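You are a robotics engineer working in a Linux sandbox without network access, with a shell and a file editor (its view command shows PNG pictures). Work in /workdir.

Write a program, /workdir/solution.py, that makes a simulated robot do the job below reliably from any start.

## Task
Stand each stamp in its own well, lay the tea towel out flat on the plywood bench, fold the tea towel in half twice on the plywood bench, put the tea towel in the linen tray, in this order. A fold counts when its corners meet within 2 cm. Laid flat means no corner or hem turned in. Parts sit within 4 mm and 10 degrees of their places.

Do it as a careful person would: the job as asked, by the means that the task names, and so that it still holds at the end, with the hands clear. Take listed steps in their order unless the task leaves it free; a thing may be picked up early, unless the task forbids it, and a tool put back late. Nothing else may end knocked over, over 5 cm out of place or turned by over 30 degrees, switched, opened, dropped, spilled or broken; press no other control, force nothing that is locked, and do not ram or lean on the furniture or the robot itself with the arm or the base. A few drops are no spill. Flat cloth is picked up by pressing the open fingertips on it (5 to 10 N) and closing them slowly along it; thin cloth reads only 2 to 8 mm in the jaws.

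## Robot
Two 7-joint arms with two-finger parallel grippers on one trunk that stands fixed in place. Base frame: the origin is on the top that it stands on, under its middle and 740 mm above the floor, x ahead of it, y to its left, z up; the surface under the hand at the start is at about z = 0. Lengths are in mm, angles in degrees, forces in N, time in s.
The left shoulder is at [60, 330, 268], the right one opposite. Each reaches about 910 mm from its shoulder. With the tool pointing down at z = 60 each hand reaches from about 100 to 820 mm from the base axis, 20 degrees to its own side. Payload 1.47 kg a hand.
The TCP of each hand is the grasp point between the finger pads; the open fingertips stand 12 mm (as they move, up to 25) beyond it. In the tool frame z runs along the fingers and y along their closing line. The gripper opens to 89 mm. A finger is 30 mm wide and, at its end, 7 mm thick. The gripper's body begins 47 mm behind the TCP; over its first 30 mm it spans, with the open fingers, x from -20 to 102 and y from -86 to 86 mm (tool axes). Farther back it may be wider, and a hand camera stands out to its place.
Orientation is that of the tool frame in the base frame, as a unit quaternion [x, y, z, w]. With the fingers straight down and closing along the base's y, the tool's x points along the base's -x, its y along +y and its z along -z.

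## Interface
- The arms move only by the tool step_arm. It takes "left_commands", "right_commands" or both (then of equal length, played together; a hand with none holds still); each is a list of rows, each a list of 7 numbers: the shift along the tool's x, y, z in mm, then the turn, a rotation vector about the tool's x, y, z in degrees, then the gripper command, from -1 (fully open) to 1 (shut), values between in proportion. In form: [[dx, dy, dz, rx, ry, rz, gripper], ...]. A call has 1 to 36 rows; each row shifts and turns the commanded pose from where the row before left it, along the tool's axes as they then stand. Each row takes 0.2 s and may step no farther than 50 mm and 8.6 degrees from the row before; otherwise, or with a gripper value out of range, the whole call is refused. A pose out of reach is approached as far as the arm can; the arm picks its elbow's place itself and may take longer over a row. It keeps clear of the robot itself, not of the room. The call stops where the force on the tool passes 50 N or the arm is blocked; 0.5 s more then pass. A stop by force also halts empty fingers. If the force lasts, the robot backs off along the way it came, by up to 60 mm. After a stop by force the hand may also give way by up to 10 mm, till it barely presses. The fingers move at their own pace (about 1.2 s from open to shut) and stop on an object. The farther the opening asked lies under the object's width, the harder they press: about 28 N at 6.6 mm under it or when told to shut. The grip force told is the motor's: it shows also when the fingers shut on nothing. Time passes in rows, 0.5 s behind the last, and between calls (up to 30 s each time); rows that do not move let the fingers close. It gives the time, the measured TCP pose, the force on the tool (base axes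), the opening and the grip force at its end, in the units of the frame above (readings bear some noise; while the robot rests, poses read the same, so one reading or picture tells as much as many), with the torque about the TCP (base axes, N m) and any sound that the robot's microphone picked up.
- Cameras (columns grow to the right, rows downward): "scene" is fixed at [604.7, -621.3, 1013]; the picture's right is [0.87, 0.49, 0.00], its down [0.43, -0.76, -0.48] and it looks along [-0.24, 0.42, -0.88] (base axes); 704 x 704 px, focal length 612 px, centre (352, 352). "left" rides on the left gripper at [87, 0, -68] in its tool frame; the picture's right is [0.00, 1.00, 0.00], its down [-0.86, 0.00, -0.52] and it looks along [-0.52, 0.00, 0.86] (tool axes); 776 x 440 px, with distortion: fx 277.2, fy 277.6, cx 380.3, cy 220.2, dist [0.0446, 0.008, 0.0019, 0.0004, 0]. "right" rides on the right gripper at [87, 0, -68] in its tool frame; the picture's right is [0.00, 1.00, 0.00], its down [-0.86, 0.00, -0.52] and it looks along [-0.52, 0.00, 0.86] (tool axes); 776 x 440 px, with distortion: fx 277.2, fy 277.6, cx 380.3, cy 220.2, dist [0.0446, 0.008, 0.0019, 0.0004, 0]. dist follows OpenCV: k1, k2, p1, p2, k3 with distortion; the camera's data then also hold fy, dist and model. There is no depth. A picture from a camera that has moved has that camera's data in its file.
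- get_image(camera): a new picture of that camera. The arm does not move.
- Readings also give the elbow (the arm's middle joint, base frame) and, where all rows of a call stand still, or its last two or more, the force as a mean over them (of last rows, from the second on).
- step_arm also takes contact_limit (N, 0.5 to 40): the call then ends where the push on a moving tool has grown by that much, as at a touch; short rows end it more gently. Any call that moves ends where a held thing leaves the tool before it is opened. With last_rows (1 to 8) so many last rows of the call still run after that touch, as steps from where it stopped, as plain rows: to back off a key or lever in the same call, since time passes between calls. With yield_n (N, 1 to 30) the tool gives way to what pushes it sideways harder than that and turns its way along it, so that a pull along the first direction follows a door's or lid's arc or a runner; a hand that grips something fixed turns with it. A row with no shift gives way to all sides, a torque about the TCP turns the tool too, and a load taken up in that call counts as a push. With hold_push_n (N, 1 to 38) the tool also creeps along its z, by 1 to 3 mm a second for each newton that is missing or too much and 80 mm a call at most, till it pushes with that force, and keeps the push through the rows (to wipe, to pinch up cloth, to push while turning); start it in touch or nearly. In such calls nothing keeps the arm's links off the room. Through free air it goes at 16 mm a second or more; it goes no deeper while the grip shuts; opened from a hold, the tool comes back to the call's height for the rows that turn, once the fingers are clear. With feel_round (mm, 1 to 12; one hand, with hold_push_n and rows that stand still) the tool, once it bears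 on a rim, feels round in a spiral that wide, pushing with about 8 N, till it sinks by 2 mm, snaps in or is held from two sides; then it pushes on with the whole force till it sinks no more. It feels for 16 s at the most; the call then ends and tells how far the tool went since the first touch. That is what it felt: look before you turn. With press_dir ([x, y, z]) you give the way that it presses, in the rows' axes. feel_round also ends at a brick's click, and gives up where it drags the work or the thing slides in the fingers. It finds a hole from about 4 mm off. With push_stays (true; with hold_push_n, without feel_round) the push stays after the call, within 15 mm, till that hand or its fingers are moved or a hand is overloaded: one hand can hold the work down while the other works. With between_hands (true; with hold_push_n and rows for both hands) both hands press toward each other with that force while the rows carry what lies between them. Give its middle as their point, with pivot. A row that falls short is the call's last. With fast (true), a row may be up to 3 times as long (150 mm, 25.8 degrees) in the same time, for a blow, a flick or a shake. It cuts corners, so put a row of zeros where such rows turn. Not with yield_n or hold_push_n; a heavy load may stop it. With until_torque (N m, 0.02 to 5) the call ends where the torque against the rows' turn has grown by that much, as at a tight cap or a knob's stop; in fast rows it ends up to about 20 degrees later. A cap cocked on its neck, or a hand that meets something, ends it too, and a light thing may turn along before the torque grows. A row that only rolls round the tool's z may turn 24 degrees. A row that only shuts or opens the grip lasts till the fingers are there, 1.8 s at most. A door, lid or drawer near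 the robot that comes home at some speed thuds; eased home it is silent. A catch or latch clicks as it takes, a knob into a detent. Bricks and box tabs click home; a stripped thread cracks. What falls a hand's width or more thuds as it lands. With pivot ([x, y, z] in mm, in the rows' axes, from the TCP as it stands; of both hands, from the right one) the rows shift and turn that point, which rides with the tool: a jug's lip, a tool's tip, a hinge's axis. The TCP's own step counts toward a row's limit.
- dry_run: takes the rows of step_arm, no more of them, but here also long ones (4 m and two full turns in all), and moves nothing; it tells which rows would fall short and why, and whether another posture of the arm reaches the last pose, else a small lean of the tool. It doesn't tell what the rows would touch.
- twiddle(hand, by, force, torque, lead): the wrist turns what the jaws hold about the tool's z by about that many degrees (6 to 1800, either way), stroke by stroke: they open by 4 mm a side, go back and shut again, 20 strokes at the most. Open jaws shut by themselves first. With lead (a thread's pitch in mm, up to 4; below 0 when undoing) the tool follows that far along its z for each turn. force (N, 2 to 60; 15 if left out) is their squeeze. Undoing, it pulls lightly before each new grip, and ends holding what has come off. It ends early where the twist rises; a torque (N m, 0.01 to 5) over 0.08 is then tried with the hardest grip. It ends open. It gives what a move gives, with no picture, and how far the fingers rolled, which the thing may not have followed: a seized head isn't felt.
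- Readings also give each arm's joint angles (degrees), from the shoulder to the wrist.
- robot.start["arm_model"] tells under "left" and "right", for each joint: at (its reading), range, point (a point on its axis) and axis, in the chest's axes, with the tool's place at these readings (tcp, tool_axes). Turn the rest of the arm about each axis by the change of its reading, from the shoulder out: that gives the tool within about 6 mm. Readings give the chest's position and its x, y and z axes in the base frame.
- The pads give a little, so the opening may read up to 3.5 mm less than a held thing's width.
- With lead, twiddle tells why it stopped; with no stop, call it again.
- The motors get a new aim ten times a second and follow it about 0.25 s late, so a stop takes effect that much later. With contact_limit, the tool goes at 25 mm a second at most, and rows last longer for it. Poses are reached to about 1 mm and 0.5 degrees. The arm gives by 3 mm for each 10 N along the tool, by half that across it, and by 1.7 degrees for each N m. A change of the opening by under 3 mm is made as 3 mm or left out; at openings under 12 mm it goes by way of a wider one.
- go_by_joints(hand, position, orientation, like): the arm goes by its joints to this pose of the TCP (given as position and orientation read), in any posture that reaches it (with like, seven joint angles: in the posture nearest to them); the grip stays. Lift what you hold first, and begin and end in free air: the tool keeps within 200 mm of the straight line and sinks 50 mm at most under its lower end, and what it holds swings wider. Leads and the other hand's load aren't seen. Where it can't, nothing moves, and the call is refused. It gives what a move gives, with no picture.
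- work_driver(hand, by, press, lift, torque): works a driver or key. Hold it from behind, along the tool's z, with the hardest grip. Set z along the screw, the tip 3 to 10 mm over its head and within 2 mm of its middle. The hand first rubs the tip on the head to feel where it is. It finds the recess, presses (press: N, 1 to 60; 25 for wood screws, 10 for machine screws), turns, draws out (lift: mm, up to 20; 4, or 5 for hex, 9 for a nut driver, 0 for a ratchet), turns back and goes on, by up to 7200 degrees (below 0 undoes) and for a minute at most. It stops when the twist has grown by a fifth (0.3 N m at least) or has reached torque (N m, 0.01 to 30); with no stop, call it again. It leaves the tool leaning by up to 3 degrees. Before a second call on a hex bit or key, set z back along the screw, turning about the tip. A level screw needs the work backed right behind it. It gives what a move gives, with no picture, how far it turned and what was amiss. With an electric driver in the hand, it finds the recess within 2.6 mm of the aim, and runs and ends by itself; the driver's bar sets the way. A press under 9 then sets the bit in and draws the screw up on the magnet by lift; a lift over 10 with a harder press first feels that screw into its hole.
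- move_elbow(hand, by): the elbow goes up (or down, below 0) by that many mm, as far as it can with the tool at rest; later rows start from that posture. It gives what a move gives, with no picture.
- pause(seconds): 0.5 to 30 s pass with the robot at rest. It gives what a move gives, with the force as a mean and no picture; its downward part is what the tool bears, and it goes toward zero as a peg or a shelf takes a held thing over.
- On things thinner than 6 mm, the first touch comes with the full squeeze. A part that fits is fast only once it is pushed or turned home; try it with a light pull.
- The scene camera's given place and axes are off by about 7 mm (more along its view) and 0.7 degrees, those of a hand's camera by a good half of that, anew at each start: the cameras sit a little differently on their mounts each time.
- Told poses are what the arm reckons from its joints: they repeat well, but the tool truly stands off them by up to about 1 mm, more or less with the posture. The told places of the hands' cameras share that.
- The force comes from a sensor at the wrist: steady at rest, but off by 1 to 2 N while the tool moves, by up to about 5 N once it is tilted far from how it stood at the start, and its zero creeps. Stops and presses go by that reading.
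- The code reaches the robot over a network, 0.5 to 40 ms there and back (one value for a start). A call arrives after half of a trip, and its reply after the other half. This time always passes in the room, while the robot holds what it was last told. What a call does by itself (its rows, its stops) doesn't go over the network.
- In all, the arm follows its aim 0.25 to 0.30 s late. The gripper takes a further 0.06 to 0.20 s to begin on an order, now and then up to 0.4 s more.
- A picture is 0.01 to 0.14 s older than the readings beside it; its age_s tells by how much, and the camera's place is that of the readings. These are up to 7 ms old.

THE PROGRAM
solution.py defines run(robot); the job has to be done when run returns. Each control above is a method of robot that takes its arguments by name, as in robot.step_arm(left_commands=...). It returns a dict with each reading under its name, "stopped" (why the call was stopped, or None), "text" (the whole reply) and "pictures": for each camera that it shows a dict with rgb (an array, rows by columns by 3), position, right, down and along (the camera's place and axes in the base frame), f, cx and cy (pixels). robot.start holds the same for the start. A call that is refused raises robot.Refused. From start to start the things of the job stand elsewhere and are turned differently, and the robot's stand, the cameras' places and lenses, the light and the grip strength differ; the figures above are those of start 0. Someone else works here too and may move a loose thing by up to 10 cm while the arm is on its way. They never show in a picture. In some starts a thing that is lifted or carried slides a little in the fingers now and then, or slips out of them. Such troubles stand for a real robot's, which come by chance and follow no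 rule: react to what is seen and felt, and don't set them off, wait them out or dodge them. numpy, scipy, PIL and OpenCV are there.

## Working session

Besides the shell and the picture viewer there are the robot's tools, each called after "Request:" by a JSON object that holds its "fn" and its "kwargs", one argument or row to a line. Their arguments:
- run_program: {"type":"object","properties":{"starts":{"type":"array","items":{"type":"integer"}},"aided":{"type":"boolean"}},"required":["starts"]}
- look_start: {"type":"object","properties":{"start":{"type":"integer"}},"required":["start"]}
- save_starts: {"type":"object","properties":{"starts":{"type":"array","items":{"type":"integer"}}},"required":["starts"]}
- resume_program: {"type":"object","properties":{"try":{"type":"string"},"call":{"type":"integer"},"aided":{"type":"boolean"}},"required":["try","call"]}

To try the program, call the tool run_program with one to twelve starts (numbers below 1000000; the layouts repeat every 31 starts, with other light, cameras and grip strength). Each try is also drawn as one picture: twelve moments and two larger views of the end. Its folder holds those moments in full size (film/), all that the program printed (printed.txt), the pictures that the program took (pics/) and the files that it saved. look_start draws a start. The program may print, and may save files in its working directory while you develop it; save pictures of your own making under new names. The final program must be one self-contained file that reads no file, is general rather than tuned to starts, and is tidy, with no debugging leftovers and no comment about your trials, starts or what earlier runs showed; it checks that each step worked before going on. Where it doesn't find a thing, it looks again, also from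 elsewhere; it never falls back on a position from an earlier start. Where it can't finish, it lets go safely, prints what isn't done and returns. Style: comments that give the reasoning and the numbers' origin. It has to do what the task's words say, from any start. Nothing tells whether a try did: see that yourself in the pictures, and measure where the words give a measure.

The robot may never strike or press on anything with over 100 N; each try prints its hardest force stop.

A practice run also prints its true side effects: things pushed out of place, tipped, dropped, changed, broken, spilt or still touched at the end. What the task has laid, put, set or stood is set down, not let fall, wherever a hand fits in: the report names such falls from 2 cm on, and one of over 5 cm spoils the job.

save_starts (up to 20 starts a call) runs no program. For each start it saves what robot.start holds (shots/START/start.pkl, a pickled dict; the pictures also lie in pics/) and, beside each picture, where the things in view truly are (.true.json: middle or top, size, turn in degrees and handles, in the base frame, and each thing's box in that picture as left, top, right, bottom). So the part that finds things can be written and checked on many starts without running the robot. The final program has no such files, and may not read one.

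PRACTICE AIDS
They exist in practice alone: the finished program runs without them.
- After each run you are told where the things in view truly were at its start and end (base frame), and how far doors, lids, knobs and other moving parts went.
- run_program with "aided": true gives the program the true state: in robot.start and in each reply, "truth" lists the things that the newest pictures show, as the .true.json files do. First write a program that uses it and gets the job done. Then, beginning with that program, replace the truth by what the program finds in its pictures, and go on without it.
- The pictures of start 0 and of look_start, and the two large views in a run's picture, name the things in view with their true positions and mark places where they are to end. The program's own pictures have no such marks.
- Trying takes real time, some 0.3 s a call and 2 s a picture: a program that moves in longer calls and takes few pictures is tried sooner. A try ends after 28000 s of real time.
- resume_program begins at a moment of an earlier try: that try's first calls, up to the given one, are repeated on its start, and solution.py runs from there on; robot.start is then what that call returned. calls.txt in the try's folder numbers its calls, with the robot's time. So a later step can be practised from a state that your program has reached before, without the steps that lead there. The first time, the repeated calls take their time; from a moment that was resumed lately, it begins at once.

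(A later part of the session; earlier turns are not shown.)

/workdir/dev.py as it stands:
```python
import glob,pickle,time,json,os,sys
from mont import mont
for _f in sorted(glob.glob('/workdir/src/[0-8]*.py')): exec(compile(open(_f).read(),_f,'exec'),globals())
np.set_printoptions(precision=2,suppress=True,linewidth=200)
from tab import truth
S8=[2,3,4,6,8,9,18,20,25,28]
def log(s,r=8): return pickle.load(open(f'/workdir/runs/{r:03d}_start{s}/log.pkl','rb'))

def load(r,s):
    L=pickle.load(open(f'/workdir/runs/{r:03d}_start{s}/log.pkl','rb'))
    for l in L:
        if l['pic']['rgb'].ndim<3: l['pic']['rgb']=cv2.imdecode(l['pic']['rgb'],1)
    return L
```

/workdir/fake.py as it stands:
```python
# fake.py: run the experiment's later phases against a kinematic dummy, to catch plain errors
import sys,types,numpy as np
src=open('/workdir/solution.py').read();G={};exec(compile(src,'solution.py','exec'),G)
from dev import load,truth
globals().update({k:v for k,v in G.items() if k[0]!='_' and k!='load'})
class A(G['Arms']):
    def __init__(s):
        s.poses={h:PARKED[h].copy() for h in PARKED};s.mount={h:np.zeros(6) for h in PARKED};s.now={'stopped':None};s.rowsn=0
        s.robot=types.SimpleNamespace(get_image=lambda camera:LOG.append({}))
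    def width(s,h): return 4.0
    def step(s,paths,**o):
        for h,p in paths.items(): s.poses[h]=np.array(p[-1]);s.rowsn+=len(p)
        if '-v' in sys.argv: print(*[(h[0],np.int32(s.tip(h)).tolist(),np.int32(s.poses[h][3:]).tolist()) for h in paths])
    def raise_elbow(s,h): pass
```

```bash
cd /workdir && cat src/70_towel.py src/05_debug.py src/90_main.py m8.py; cat f2.py | head -60
```

```text
# ---------------------------------------------------------------- seeing the towel

# The towel's own axes: u along its long hems, v along its short ones, from its middle. Both faces
# bear 7 by 5 shapes, and their colour steps on by one in a row and by three in a column.
TOWEL = np.array([422.0, 302.0])
CELLS = np.array([(column, row) for column in range(7) for row in range(5)])
SPOTS = (CELLS - [3, 2]) * [56.5, 56.7]
INKS = (CELLS @ [1, 3]) % 8
INK_HUES = [(352, 15), (200, 240), (72, 149), (38, 72), (15, 38), (240, 298), (298, 352), (149, 200)]
INK_AREAS = np.array([450.0, 450, 300, 400, 450, 440, 280, 390])
BENCH_MAP = Grid([30, -520], [760, 420], 1.5)


def disc(diameter):
    """A round kernel of that many mm on the bench's map."""
    return cv2.getStructuringElement(cv2.MORPH_ELLIPSE, (int(diameter / BENCH_MAP.step) | 1,) * 2)


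def find_shapes(image):
    """The print's shapes on the bench's map: rows of x, y, colour and the share of the shape that shows."""
    hue, saturation, value = cv2.split(cv2.cvtColor(image / 255, cv2.COLOR_RGB2HSV))
    saturation *= value > 0.2
    hue -= 6 * ramp(value, 0.96, 1.0) * (hue > 25) * (hue < 72)  # glare turns orange toward yellow
    ground = cv2.morphologyEx(saturation, cv2.MORPH_OPEN, disc(34))
    ink = saturation - ground
    # Half of a shape's strength marks its true border, however blurred the picture is.
    inked = (ink > 0.5 * cv2.dilate(ink, np.ones((7, 7)))) & (ink > 0.1) & (ground < 0.33)
    found = []
    for k, (low, high) in enumerate(INK_HUES):
        mask = cv2.morphologyEx(np.uint8(inked & ((hue - low) % 360 < (high - low) % 360)),
                                cv2.MORPH_OPEN, np.ones((3, 3)))
        count, labels, boxes, middles = cv2.connectedComponentsWithStats(mask)
        for i in range(1, count):
            column, row, width, height, area = boxes[i]
            share = area * BENCH_MAP.step ** 2 / INK_AREAS[k]
            patch = np.s_[row:row + height, column:column + width]
            strength = saturation[patch][labels[patch] == i].max()
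            if 0.2 < share < 1.9 and max(width, height) < 36 and strength > (0.48 if k in (YELLOW, ORANGE) else 0.22):
                found.append((*BENCH_MAP.low + BENCH_MAP.step * middles[i, ::-1], k, share))
    return np.array(found).reshape(-1, 4)


def readings_of(shapes):
    """All pairs of a shape's number and a cell that has its colour."""
    return np.nonzero(shapes[:, 2, None] == INKS)


def label_shapes(shapes):
    """Which shape lies in each cell of the print (-1: none), however the towel is crumpled.
    Cloth doesn't stretch, which rules readings out, and where it lies smooth, neighbours keep
    their spacing, which speaks for one. A beam search takes the shapes one by one."""
    shape, cell = readings_of(shapes)
    places, shares = shapes[shape, :2], np.minimum(shapes[shape, 3] + 0.2, 1)
    apart = np.linalg.norm(places[:, None] - places, axis=-1)
    along = np.linalg.norm(SPOTS[cell][:, None] - SPOTS[cell], axis=-1)
    smooth = np.exp(-((apart - along) / 9) ** 2)
    gain = np.outer(shares, shares) * ((along < 60) * (0.3 + 0.7 * smooth) + (along // 20 == 3) * 0.5 * smooth)
    gain -= np.maximum(apart - 1.06 * along - 10, 0) / 8
    gain[along == 0] = -99
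    gaps = np.linalg.norm(shapes[:, None, :2] - shapes[:, :2], axis=-1)
    order = [int(((gaps < 90) @ np.minimum(shapes[:, 3], 1)).argmax())]
    while len(order) < len(shapes):
        gap = gaps[order].min(0) / np.minimum(shapes[:, 3], 0.8)
        gap[order] = np.inf
        order.append(int(gap.argmin()))
    scores, chosen = np.zeros(1), np.zeros((1, len(shape)))
    for i in order:
        options = np.flatnonzero(shape == i)
        scores = np.column_stack([scores[:, None] + chosen @ gain[:, options] - 0.15, scores])
        beam, option = np.unravel_index(np.argsort(-scores, axis=None)[:1500], scores.shape)
        scores, chosen = scores[beam, option], chosen[beam]
        taken = option < len(options)
        chosen[taken, options[option[taken]]] = 1
    labels = np.full(len(CELLS), -1)
    labels[cell[chosen[0] > 0]] = shape[chosen[0] > 0]
    return labels


class Sheet:
    """Where a smooth part of the towel lies; `face` is -1 where its other side is up."""

    def __init__(self, middle, yaw, face):
        self.middle, self.yaw, self.face = np.array(middle, float), yaw, face

    def point(self, own):
        return self.middle + turned(np.multiply(own, [1, self.face]), self.yaw)

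    def own(self, points):
        return turned(points - self.middle, -self.yaw) * [1, self.face]


def sheet_through(own, places, face, weights=None):
    """The sheet that best brings points in the towel's own axes to these places."""
    weights = np.ones(len(own)) if weights is None else weights
    a, b = np.multiply(own, [1, face]) @ [1, 1j], np.asarray(places) @ [1, 1j]
    a0, b0 = np.average(a, weights=weights), np.average(b, weights=weights)
    yaw = np.degrees(np.angle((weights * (b - b0) * np.conj(a - a0)).sum()))
    return Sheet([b0.real, b0.imag] - turned([a0.real, a0.imag], yaw), yaw, face)


def misses(sheet, shapes):
    """For each cell, the distance from where it should lie to the nearest shape of its colour,
    and that shape's number."""
    gaps = np.linalg.norm(sheet.point(SPOTS)[:, None] - shapes[:, :2], axis=-1)
    gaps[INKS[:, None] != shapes[:, 2]] = 999
    return gaps.min(1), gaps.argmin(1)


def find_sheet(shapes, cells, faces=(1, -1)):
    """The sheet on which most of these cells (a mask) show; None if fewer than four do."""
    shape, cell = readings_of(shapes)
    whole = cells[cell] & (shapes[shape, 3] > 0.6)
    places, own = shapes[shape[whole], :2], SPOTS[cell[whole]]
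    apart, along = (np.linalg.norm(p[:, None] - p, axis=-1) for p in (places, own))
    pairs = np.argwhere(np.triu((np.abs(apart - along) < 7) & (along > 50) & (along < 90)))
    sheets = [sheet_through(own[pair], places[pair], face) for pair in pairs for face in faces]
    sheet = max(sheets, key=lambda s: ramp(misses(s, shapes)[0][cells], 18, 4).sum(), default=None)
    for reach in (18, 12, 12):
        if sheet is None:
            break
        gaps, numbers = misses(sheet, shapes)
        near = cells & (gaps < reach) & (shapes[numbers, 3] > 0.6)
        sheet = sheet_through(SPOTS[near], shapes[numbers[near], :2], sheet.face) if near.sum() > 3 else None
    return sheet


class Sighting:
    """What one picture shows of the towel, outside some boxes that hold other things."""

    def __init__(self, view, boxes, z=2.0):
        self.image = BENCH_MAP.draw(view, view.rgb, z)
        self.hidden = ~view.shows(at_height(BENCH_MAP.xy, z))
        shapes = find_shapes(self.image)
        self.shapes = shapes[np.min([box_distance(shapes[:, :2], box) for box in boxes], 0) > 5]
        labels = label_shapes(self.shapes) if len(self.shapes) else np.full(len(CELLS), -1)
        self.known = labels >= 0
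        if self.known.sum() < 4:
            raise Trouble("the tea towel isn't in sight")
        self.places = self.shapes[labels, :2]
        self.shares = self.shapes[labels, 3] * self.known
        # The colour cast varies, so tints are measured from the cloth's own in this very picture.
        tint = self.image / (self.image.sum(-1, keepdims=True) + 1)
        tint -= np.median(BENCH_MAP.read(tint, self.places[self.known, None] + ring(8, 24, 24)), (0, 1))
        self.tinge, self.warmth = np.linalg.norm(tint, axis=-1), tint @ [1, 0, -1]

    def trace(self, front, boxes):
        """The towel's outline: the pale patch round the print, short of the bench's front edge."""
        light = self.image.max(-1)
        other = self.hidden | (BENCH_MAP.xy[..., 0] > front - 4) | (light < 0.45 * np.median(light[~self.hidden]))
        for box in boxes:
            other |= box_distance(BENCH_MAP.xy, box) < 2
        cells = (self.places[self.known] - BENCH_MAP.low) / BENCH_MAP.step
        blank = np.ones(light.shape, np.uint8)
        blank[tuple(np.int32(cells).T)] = 0
        away = cv2.distanceTransform(blank, cv2.DIST_L2, 5) * BENCH_MAP.step  # from the nearest shape
        # Sheen makes the wood pale in places, so each part of the hem is held against the wood next to it.
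        bare = np.float32((away > 70) & ~other)
        wood, weight = (cv2.GaussianBlur(np.float32(part), (0, 0), 16) for part in (self.tinge * bare, bare))
        woodiness = self.tinge / np.maximum((wood + 0.002 * np.median(self.tinge[bare > 0])) / (weight + 0.002), 0.012)
        other |= (woodiness > 0.65) | (away > 100)
        sure = cv2.morphologyEx(np.uint8((woodiness < 0.25) & (away < 70) & ~other), cv2.MORPH_OPEN, disc(7))
        # Between the sure parts, the sharpest edge decides.
        pale = np.uint8(cv2.watershed(np.uint8(self.image), np.int32(sure + 2 * other)) == 1)
        border = max(cv2.findContours(pale, cv2.RETR_EXTERNAL, cv2.CHAIN_APPROX_SIMPLE)[0],
                     key=lambda line: sum(cv2.pointPolygonTest(line, cell[::-1].copy(), False) > 0 for cell in cells))
        cloth = cv2.drawContours(np.zeros(pale.shape, np.float32), [border], 0, 1.0, cv2.FILLED)
        self.cloth = (cloth + cv2.dilate(cloth, np.ones((3, 3)))) / 2  # the watershed's line is half cloth
        points = BENCH_MAP.low + BENCH_MAP.step * border[:, 0, ::-1]
        middle, _, yaw = cv2.minAreaRect(np.float32(points))
        yaw = nearest(yaw, 0, 90)
        self.box = np.array(middle), yaw, np.ptp(turned(points, -yaw), axis=0)
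        self.whole = not (self.hidden & (cv2.dilate(cloth, disc(12)) > 0)).any()
        return self

    def front_edge(self, beyond):
        """The x at which the wood's warm tint drops most, all along the bench."""
        warmth = self.warmth[:, ~self.hidden[BENCH_MAP.xy[:, 0, 0] > beyond].any(0)]
        drop = np.percentile(cv2.blur(warmth[:-6] - warmth[6:], (1, 5)), 60, axis=1)
        ahead = BENCH_MAP.xy[3:-3, 0, 0]
        return float(ahead[(drop * (ahead > beyond)).argmax()])

    def reach(self, point, direction, half=10.0):
        """How far the cloth goes on from a point, on a strip to both sides of a ray."""
        steps = np.arange(-24.5, 70)
        strip = point + steps[:, None, None] * direction + np.linspace(-half, half, 7)[:, None] * turned(direction, 90)
        return float(np.percentile(BENCH_MAP.read(self.cloth, strip).sum(0), 65)) - 25

    def corner(self, guess, u, v):
        """The outline's corner near a guess; u and v point outward along its two hems."""
        inner = guess - 20 * (u + v)
        for way in (u, v, u, v):
            inner = inner + way * (self.reach(inner, way) - 20)
        return inner + 20 * (u + v)

    def box_corner(self, ahead, left):
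        """A corner of the outline, by the signs of its side."""
        middle, yaw, size = self.box
        return self.corner(middle + turned(size / 2 * [ahead, left], yaw),
                           ahead * heading(yaw), left * heading(yaw + 90))

    def patch(self, column, row):
        """The sheet through the shapes round a cell, if they lie smooth; else None."""
        cells = (np.abs(CELLS - [column, row]).max(1) <= 1) & (self.shares > 0.6)
        if cells.sum() < 3 or np.ptp(CELLS[cells], axis=0).min() == 0:
            return None
        own, places = SPOTS[cells], self.places[cells]
        error, sheet = min(((np.linalg.norm(sheet.point(own) - places, axis=1).max(), sheet) for sheet in
                            (sheet_through(own, places, face) for face in (1, -1))), key=lambda pair: pair[0])
        return sheet if error < 9 else None

    def lack(self, column, row):
        """By how much the margin outside a shape at the border falls short of its full width."""
        sheet, cell = self.patch(column, row), 5 * column + row
        if sheet is None or self.shares[cell] < 0.6:
            return np.inf
        margin = (TOWEL / 2 - np.abs(SPOTS[cell])) * np.sign(SPOTS[cell]) * [column in (0, 6), row in (0, 4)]
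        ways = [way for way in (margin, margin * [1, 0], margin * [0, 1]) if way.any()]
        return max(np.linalg.norm(way) - self.reach(self.places[cell], unit(sheet.point(way) - sheet.middle),
                                                    2.0 if way.all() else 10.0) for way in ways)

    def flatness(self):
        """The worst fault of a towel that should lie flat, in mm: of a margin, or of the print's spacing."""
        if self.shares.min() < 0.6:
            return np.inf
        places = self.places.reshape(7, 5, 2)
        steps = np.concatenate([np.linalg.norm(np.diff(places, axis=axis), axis=-1).ravel() for axis in (0, 1)])
        return max(SPOTS[1, 1] - SPOTS[0, 1] - steps.min(),
                   *[self.lack(*cell) for cell in CELLS if cell[0] in (0, 6) or cell[1] in (0, 4)])


TRAY_SIZE, TRAY_RIM, TRAY_FLOOR = (285.0, 215.0), 25.0, 4.0


def spot_tray(view, around, span):
    """The tray's box within `span` mm of a place, and how clearly it shows: white within its rim,
    wood outside."""
    grid = Grid(np.subtract(around, span + 198), np.add(around, span + 199), 3.0)
    hue, saturation, value = cv2.split(cv2.cvtColor(grid.draw(view, view.rgb, TRAY_RIM) / 255, cv2.COLOR_RGB2HSV))
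    wood = np.median(saturation[(hue > 15) & (hue < 60) & (saturation > 0.2)])
    white = np.float32((1 - 2 * ramp(saturation / wood, 0.45, 0.75)) * (value > 0.3))
    cells = np.stack(np.mgrid[-66:67, -66:67], -1) * grid.step

    def likeness(yaw):
        outside = box_distance(cells, ([0, 0], yaw, TRAY_SIZE))
        pattern = np.float32(np.clip(-outside / 3, -1, 1) * np.where(np.abs(outside) < 15, 1, 0.1 * (outside < 0)))
        score = cv2.matchTemplate(white, pattern, cv2.TM_CCORR) / np.abs(pattern).sum()
        row, column = np.unravel_index(score.argmax(), score.shape)
        return float(score.max()), tuple(grid.xy[row + 66, column + 66]), yaw

    best = max(likeness(yaw) for yaw in range(-90, 90, 5))
    score, middle, yaw = max(likeness(best[2] + turn) for turn in range(-3, 4))
    return (np.array(middle), yaw, TRAY_SIZE), score
import pickle, time  #DBG
np.set_printoptions(precision=1, suppress=True, linewidth=200)  #DBG
LOG, NOTES, TRUTH = [], [], {}  #DBG
def note(*a): NOTES.append(" ".join(map(str, a)))  #DBG
def say(*a): note(*a); print(*a)  #DBG
def remember(**k): LOG[-1].update(k)  #DBG
def picture(arms, c): arms.robot.get_image(camera=c)  #DBG
def trace(arms, hands): note("     t", arms.now["time"], "#%d" % arms.robot.calls, *["%s%s w%s F%s E%s" % (h[0], np.round(arms.pose(h)[:6], 1).tolist(), arms.width(h), arms.force(h).tolist(), np.int32(arms.now[h + "_elbow"]).tolist()) for h in hands], arms.now["stopped"] or "")  #DBG
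def compare(s):  #DBG
    t = TRUTH.get(NAMES[s.k] + " stamp")  #DBG
    if t: note("  truth", NAMES[s.k], s.point([-5.25 * (s.k == 2), 0, 26]) - t["centre"], t["tilt"], round(s.tilt), round(nearest(bearing(s.axes[:, 0]) - t["yaw"] - [0, 0, 30, 30, 90, 90, 90, -18][s.k], 0, SYMMETRY[s.k]), 1))  #DBG
class Spy:  #DBG
    def __init__(self, r): self.r, self.start, self.Refused, self.calls, self.last = r, r.start, r.Refused, 0, r.start  #DBG
    def __getattr__(self, name):  #DBG
        def call(**k):  #DBG
            self.calls += 1  #DBG
            out = getattr(self.r, name)(**k)  #DBG
            if name == "get_image":  #DBG
                T = {t["name"]: t for t in out.get("truth") or []}  #DBG
                TRUTH.update(T)  #DBG
                pic = dict(out["pictures"][k["camera"]])  #DBG
                pic["rgb"] = cv2.imencode(".png", np.ascontiguousarray(pic["rgb"]), [cv2.IMWRITE_PNG_COMPRESSION, 1])[1]  #DBG
                LOG.append(dict(cam=k["camera"], pic=pic, truth=T, call=self.calls, now={a: b for a, b in self.last.items() if a not in ("pictures", "truth", "arm_model")}))  #DBG
                note("     pic", len(LOG) - 1, k["camera"])  #DBG
            elif name != "dry_run": self.last = out  #DBG
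            return out  #DBG
        return call  #DBG
    def save(self):  #DBG
        pickle.dump(LOG, open("log.pkl", "wb")); open("notes.txt", "w").write("\n".join(NOTES) + "\n")  #DBG
X = dict(bite=[0, 17, 20, 0, 28], scoop=[0, 4.5, 7, 0, 12], sweep=18, carry="spine", flips=0)  #DBG
def tw(tag, **k):  #DBG
    t = TRUTH.get("tea towel"); remember(tag=tag, **k); note("  TRUTH", tag, t and (t["lies_open"], t["top_z"], np.int32(t["own_corners"]).tolist()))  #DBG
def snap(arms, tag, cam): picture(arms, cam); tw(tag)  #DBG
def gaps():  #DBG
    t = TRUTH.get("tea towel")  #DBG
    if t: c = np.array(t["own_corners"]); return [int(np.linalg.norm(c[i] - c[j])) for i, j in ((0, 1), (2, 3), (0, 3), (1, 2), (0, 2), (1, 3))]  #DBG


def job(robot):
    arms = Arms(robot)
    arms.go({hand: [PARKED[hand]] for hand in PARKED})
    stamps = StampJob(arms)
    X.update(VAR.get(ident(robot), {}))
    if X.get("stamps"):
        stamps.run()
    else:
        stamps.find_holder()
    towel = TowelJob(arms, [stamps.board, stamps.holder.box])
    if not X.get("stamps"): towel.board_side = min(towel.board_side, min((t.get('centre') or t['top'])[1] for n, t in TRUTH.items() if n.endswith(' stamp')) - 45)
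    towel.run()


def run(robot):
    robot = Spy(robot)  #DBG
    try: return job(robot)  #DBG
    finally: robot.save()  #DBG
    job(robot)
from mk import mk
L=[0,1,5,18,22,26,30,31,32,36,49,57];V={}
P=[(42,3,10),(50,0,10),(56,4,12),(36,0,12),(46,0,7),(64,4,10)]
for i,s in enumerate(L):
    V[s]=dict(f1=([9,16][i%2],[36,44][i//2%2],0,8,[0,8,14][i%3]),f2=([11,17][i//6],[P[(i+k)%6] for k in range(4)],[0,8,14][i//2%3]),t=([60,68][i%2],50))
mk('x2/e8.py',V);print(L)
from fake import *
a=A();T=TowelJob(a,[(np.array([406,305.]),0.0,BOARD_SIZE),(np.array([336,305.]),0.0,HOLDER_SIZE)]);T.tray=(np.array([386,-426.]),21,TRAY_SIZE);T.front=655
A.force=lambda s,h:np.zeros(3)
L=load(21,1);X.update(VAR[5]);LOG.append({})
def seen(tag):
    l=[l for l in L if l.get('tag')==tag][-1];TRUTH.update(l['truth']);return Sighting(View(l['pic'],l['mount']),T.boxes).trace(655,T.boxes+[T.tray])
G['setup']('F1');G['f1'](T,seen('Q'),*X['f1']);print()
G['setup']('F2');s=seen('F1')
for c in TRUTH['tea towel']['own_corners']: c[2]=30
G['f2'](T,s,*X['f2']);print()
```

```bash
cd /workdir && cat an13.py mk.py fake.py | head -80; cat vy.py | head -40; grep -n "def spin" -A4 src/10_geom.py; grep -h "EXP F1\|EXP flat" runs/023_*/printed.txt | head -30
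```

```text
import re,sys,numpy as np,glob
r=int(sys.argv[1]);V=eval(re.search(r'VAR=(.*)',open(glob.glob(f'runs/{r:03d}_*')[0]+'/solution.py').read()).group(1))
f=lambda a,n=24:str(np.int32(a).tolist()).replace(' ','').ljust(n)
for s,v in V.items():
    N=open(f'runs/{r:03d}_start{s}/notes.txt').read()
    if 'EXP F1' not in N: continue
    G=dict(re.findall(r'EXP grip (\w+) (\[.*?\])',N))
    M=N[N.index('EXP grip F1'):];M=M[:M.index('EXP F1')];T={t:np.array(eval(c)) for t,c in re.findall(r'TRUTH (\w+) \([\d.]+, [\d.]+, (\[\[.*?\]\])',M)}
    c=T['pinched'];far=np.argsort(c[:,0])[2:];near=np.argsort(c[:,0])[:2];far=far[np.argsort(-c[far,1])];near=near[np.argsort(-c[near,1])]
    tips=np.array(eval(re.search(r'EXP laid \[.*?\] (\[\[.*\]\])',M).group(1)))
    print(str(s).ljust(2),v['f1'],G['F1'],'laid-tip',f(T['laid'][far]-tips),'open',f(T['open'][far]-T['open'][near]),'end',f(T['F1'][far]-T['F1'][near]),'Bmoved',f((T['laid'][near]-T['apex'][near])[:,:2],18),f((T['F1'][near]-T['apex'][near])[:,:2],18))
import subprocess,py_compile
def mk(exp,V):
    open('/workdir/solution.py','w').write(subprocess.getoutput(f'cat /workdir/src/*.py /workdir/x2/ident.py {exp}')+'\nVAR=%r\n'%V);py_compile.compile('/workdir/solution.py',doraise=True)
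# fake.py: run the experiment's later phases against a kinematic dummy, to catch plain errors
import sys,types,numpy as np
src=open('/workdir/solution.py').read();G={};exec(compile(src,'solution.py','exec'),G)
from dev import load,truth
globals().update({k:v for k,v in G.items() if k[0]!='_' and k!='load'})
class A(G['Arms']):
    def __init__(s):
        s.poses={h:PARKED[h].copy() for h in PARKED};s.mount={h:np.zeros(6) for h in PARKED};s.now={'stopped':None};s.rowsn=0
        s.robot=types.SimpleNamespace(get_image=lambda camera:LOG.append({}))
    def width(s,h): return 4.0
    def step(s,paths,**o):
        for h,p in paths.items(): s.poses[h]=np.array(p[-1]);s.rowsn+=len(p)
        if '-v' in sys.argv: print(*[(h[0],np.int32(s.tip(h)).tolist(),np.int32(s.poses[h][3:]).tolist()) for h in paths])
    def raise_elbow(s,h): pass
# first try only
from dev import *
r=int(sys.argv[1]);n=int(sys.argv[3]);tags=sys.argv[4:];ims=[]
for s in sys.argv[2].split(','):
    L=load(r,int(s));i=[k for k,l in enumerate(L) if l.get('tag')==tags[0]][-1]
    for t in tags[1:]:
        for l in L[i:]:
            if l.get('tag') and l['tag']+l['cam'][0]==t:
                im=np.ascontiguousarray(l['pic']['rgb'][...,::-1][150:420,230:530]);im=cv2.resize(im,(1600//n,1440//n),interpolation=cv2.INTER_AREA)
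                cv2.putText(im,s+' '+l['tag'],(3,14),0,.5,(255,0,0));ims.append(im);break
mont(ims,n,'v/a.jpg')
33:def spin(vector):
34-    """Rotation matrix of a rotation vector in degrees."""
35-    return cv2.Rodrigues(np.radians(np.asarray(vector, float)))[0]
36-
37-
EXP flat [428, 423, 308, 308, 537, 514] [ 1 15 16  2]
EXP F1 [217 334] [5, 8]
EXP flat [424, 425, 306, 306, 539, 506] [ 2 16 17  1]
EXP F1 [217 330] [9, 12]
EXP flat [426, 421, 306, 307, 536, 509] [ 1 16 18  9]
EXP F1 [225 333] [14, 26]
EXP flat [429, 433, 310, 306, 546, 512] [ 5 16  8  1]
EXP F1 [227 334] [8, 32]
EXP flat [422, 425, 310, 310, 541, 508] [ 2 16 17  1]
EXP F1 [217 333] [7, 25]
EXP flat [421, 437, 308, 305, 549, 504] [ 1 16  1  1]
EXP F1 [219 333] [6, 54]
EXP flat [425, 423, 305, 311, 538, 509] [ 1 16 16 10]
EXP F1 [216 334] [31, 25]
EXP flat [424, 427, 307, 307, 541, 507] [ 1 16 15  1]
EXP F1 [217 332] [12, 4]
EXP flat [421, 427, 307, 308, 541, 506] [ 8 16 16  1]
EXP F1 [217 331] [14, 17]
EXP flat [427, 421, 306, 308, 538, 508] [ 1 16 17 10]
EXP F1 [219 333] [6, 20]
EXP flat [419, 437, 309, 308, 549, 505] [ 7 15  1  1]
EXP F1 [220 333] [8, 9]
EXP flat [424, 425, 308, 311, 540, 510] [ 6 16 17  1]
EXP F1 [211 336] [14, 61]
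```

```bash
cd /workdir && python an13.py 23
```

```text
0  (9, 36, 0, 8, 0) [3.2, 2.3] laid-tip [[16,18,-2],[14,-21,-3]] open [[-5,-5,3],[3,1,1]]      end [[-5,-5,4],[5,2,0]]      Bmoved [[5,1],[0,0]]      [[9,1],[3,0]]     
1  (16, 36, 0, 8, 8) [2.6, 2.6] laid-tip [[14,21,-3],[16,-17,-3]] open [[-10,0,1],[-10,4,1]]    end [[-9,-1,3],[-10,6,3]]    Bmoved [[-4,2],[3,1]]     [[4,1],[10,2]]    
5  (9, 44, 0, 8, 14) [3.1, 2.9] laid-tip [[13,19,-3],[14,-18,-3]] open [[2,-6,0],[-8,0,1]]      end [[1,-8,2],[-9,1,2]]      Bmoved [[-9,4],[5,1]]     [[-4,5],[8,1]]    
18 (16, 44, 0, 8, 0) [2.8, 2.8] laid-tip [[15,16,-2],[14,-20,-3]] open [[-17,-5,0],[-14,2,1]]   end [[-23,-7,11],[-14,3,4]]  Bmoved [[4,0],[0,-1]]     [[9,-1],[5,-1]]   
22 (9, 36, 0, 8, 8) [4.3, 2.0] laid-tip [[0,18,-3],[14,-20,-3]]  open [[-14,1,3],[-41,8,4]]    end [[-8,0,4],[-32,6,2]]     Bmoved [[-5,-2],[27,1]]   [[-3,-3],[27,-1]] 
26 (16, 36, 0, 8, 14) [3.9, 3.2] laid-tip [[17,22,-3],[15,-18,-3]] open [[-6,2,1],[-27,7,1]]     end [[-5,2,5],[-24,7,3]]     Bmoved [[-3,0],[21,-1]]   [[5,-2],[25,-1]]  
30 (9, 44, 0, 8, 0) [3.3, 3.3] laid-tip [[13,26,-3],[-8,-7,-4]]  open [[-8,6,1],[-53,11,1]]    end [[-4,4,2],[-53,12,2]]    Bmoved [[0,0],[4,0]]      [[6,-1],[4,0]]    
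31 (16, 44, 0, 8, 8) [3.1, 2.7] laid-tip [[16,12,9],[-1,-25,-3]]  open [[-16,-11,1],[-31,-2,1]] end [[-20,-11,11],[-31,-3,2]] Bmoved [[12,0],[-1,-1]]   [[14,0],[7,1]]    
32 (9, 36, 0, 8, 14) [3.7, 2.3] laid-tip [[16,16,-1],[15,-19,-2]] open [[-1,-8,1],[-3,3,3]]     end [[-1,-12,2],[-3,2,2]]    Bmoved [[-5,3],[6,2]]     [[6,2],[10,3]]    
36 (16, 36, 0, 8, 0) [3.2, 2.8] laid-tip [[16,20,-3],[14,-15,-2]] open [[-11,-3,1],[-16,5,1]]   end [[-9,-9,6],[-16,6,4]]    Bmoved [[-1,2],[5,3]]     [[6,1],[12,2]]    
49 (9, 44, 0, 8, 8) [2.8, 4.0] laid-tip [[15,15,-2],[14,-24,-3]] open [[-12,-7,1],[-7,-2,1]]   end [[-15,-8,11],[-5,-3,3]]  Bmoved [[4,2],[-2,0]]     [[11,0],[3,0]]    
57 (16, 44, 0, 8, 14) [2.7, 2.7] laid-tip [[16,19,-3],[-15,-10,-1]] open [[-12,-2,0],[-62,14,0]]  end [[-14,-3,4],[-60,12,2]]  Bmoved [[-4,0],[-10,3]]   [[1,-1],[-8,1]]   
```

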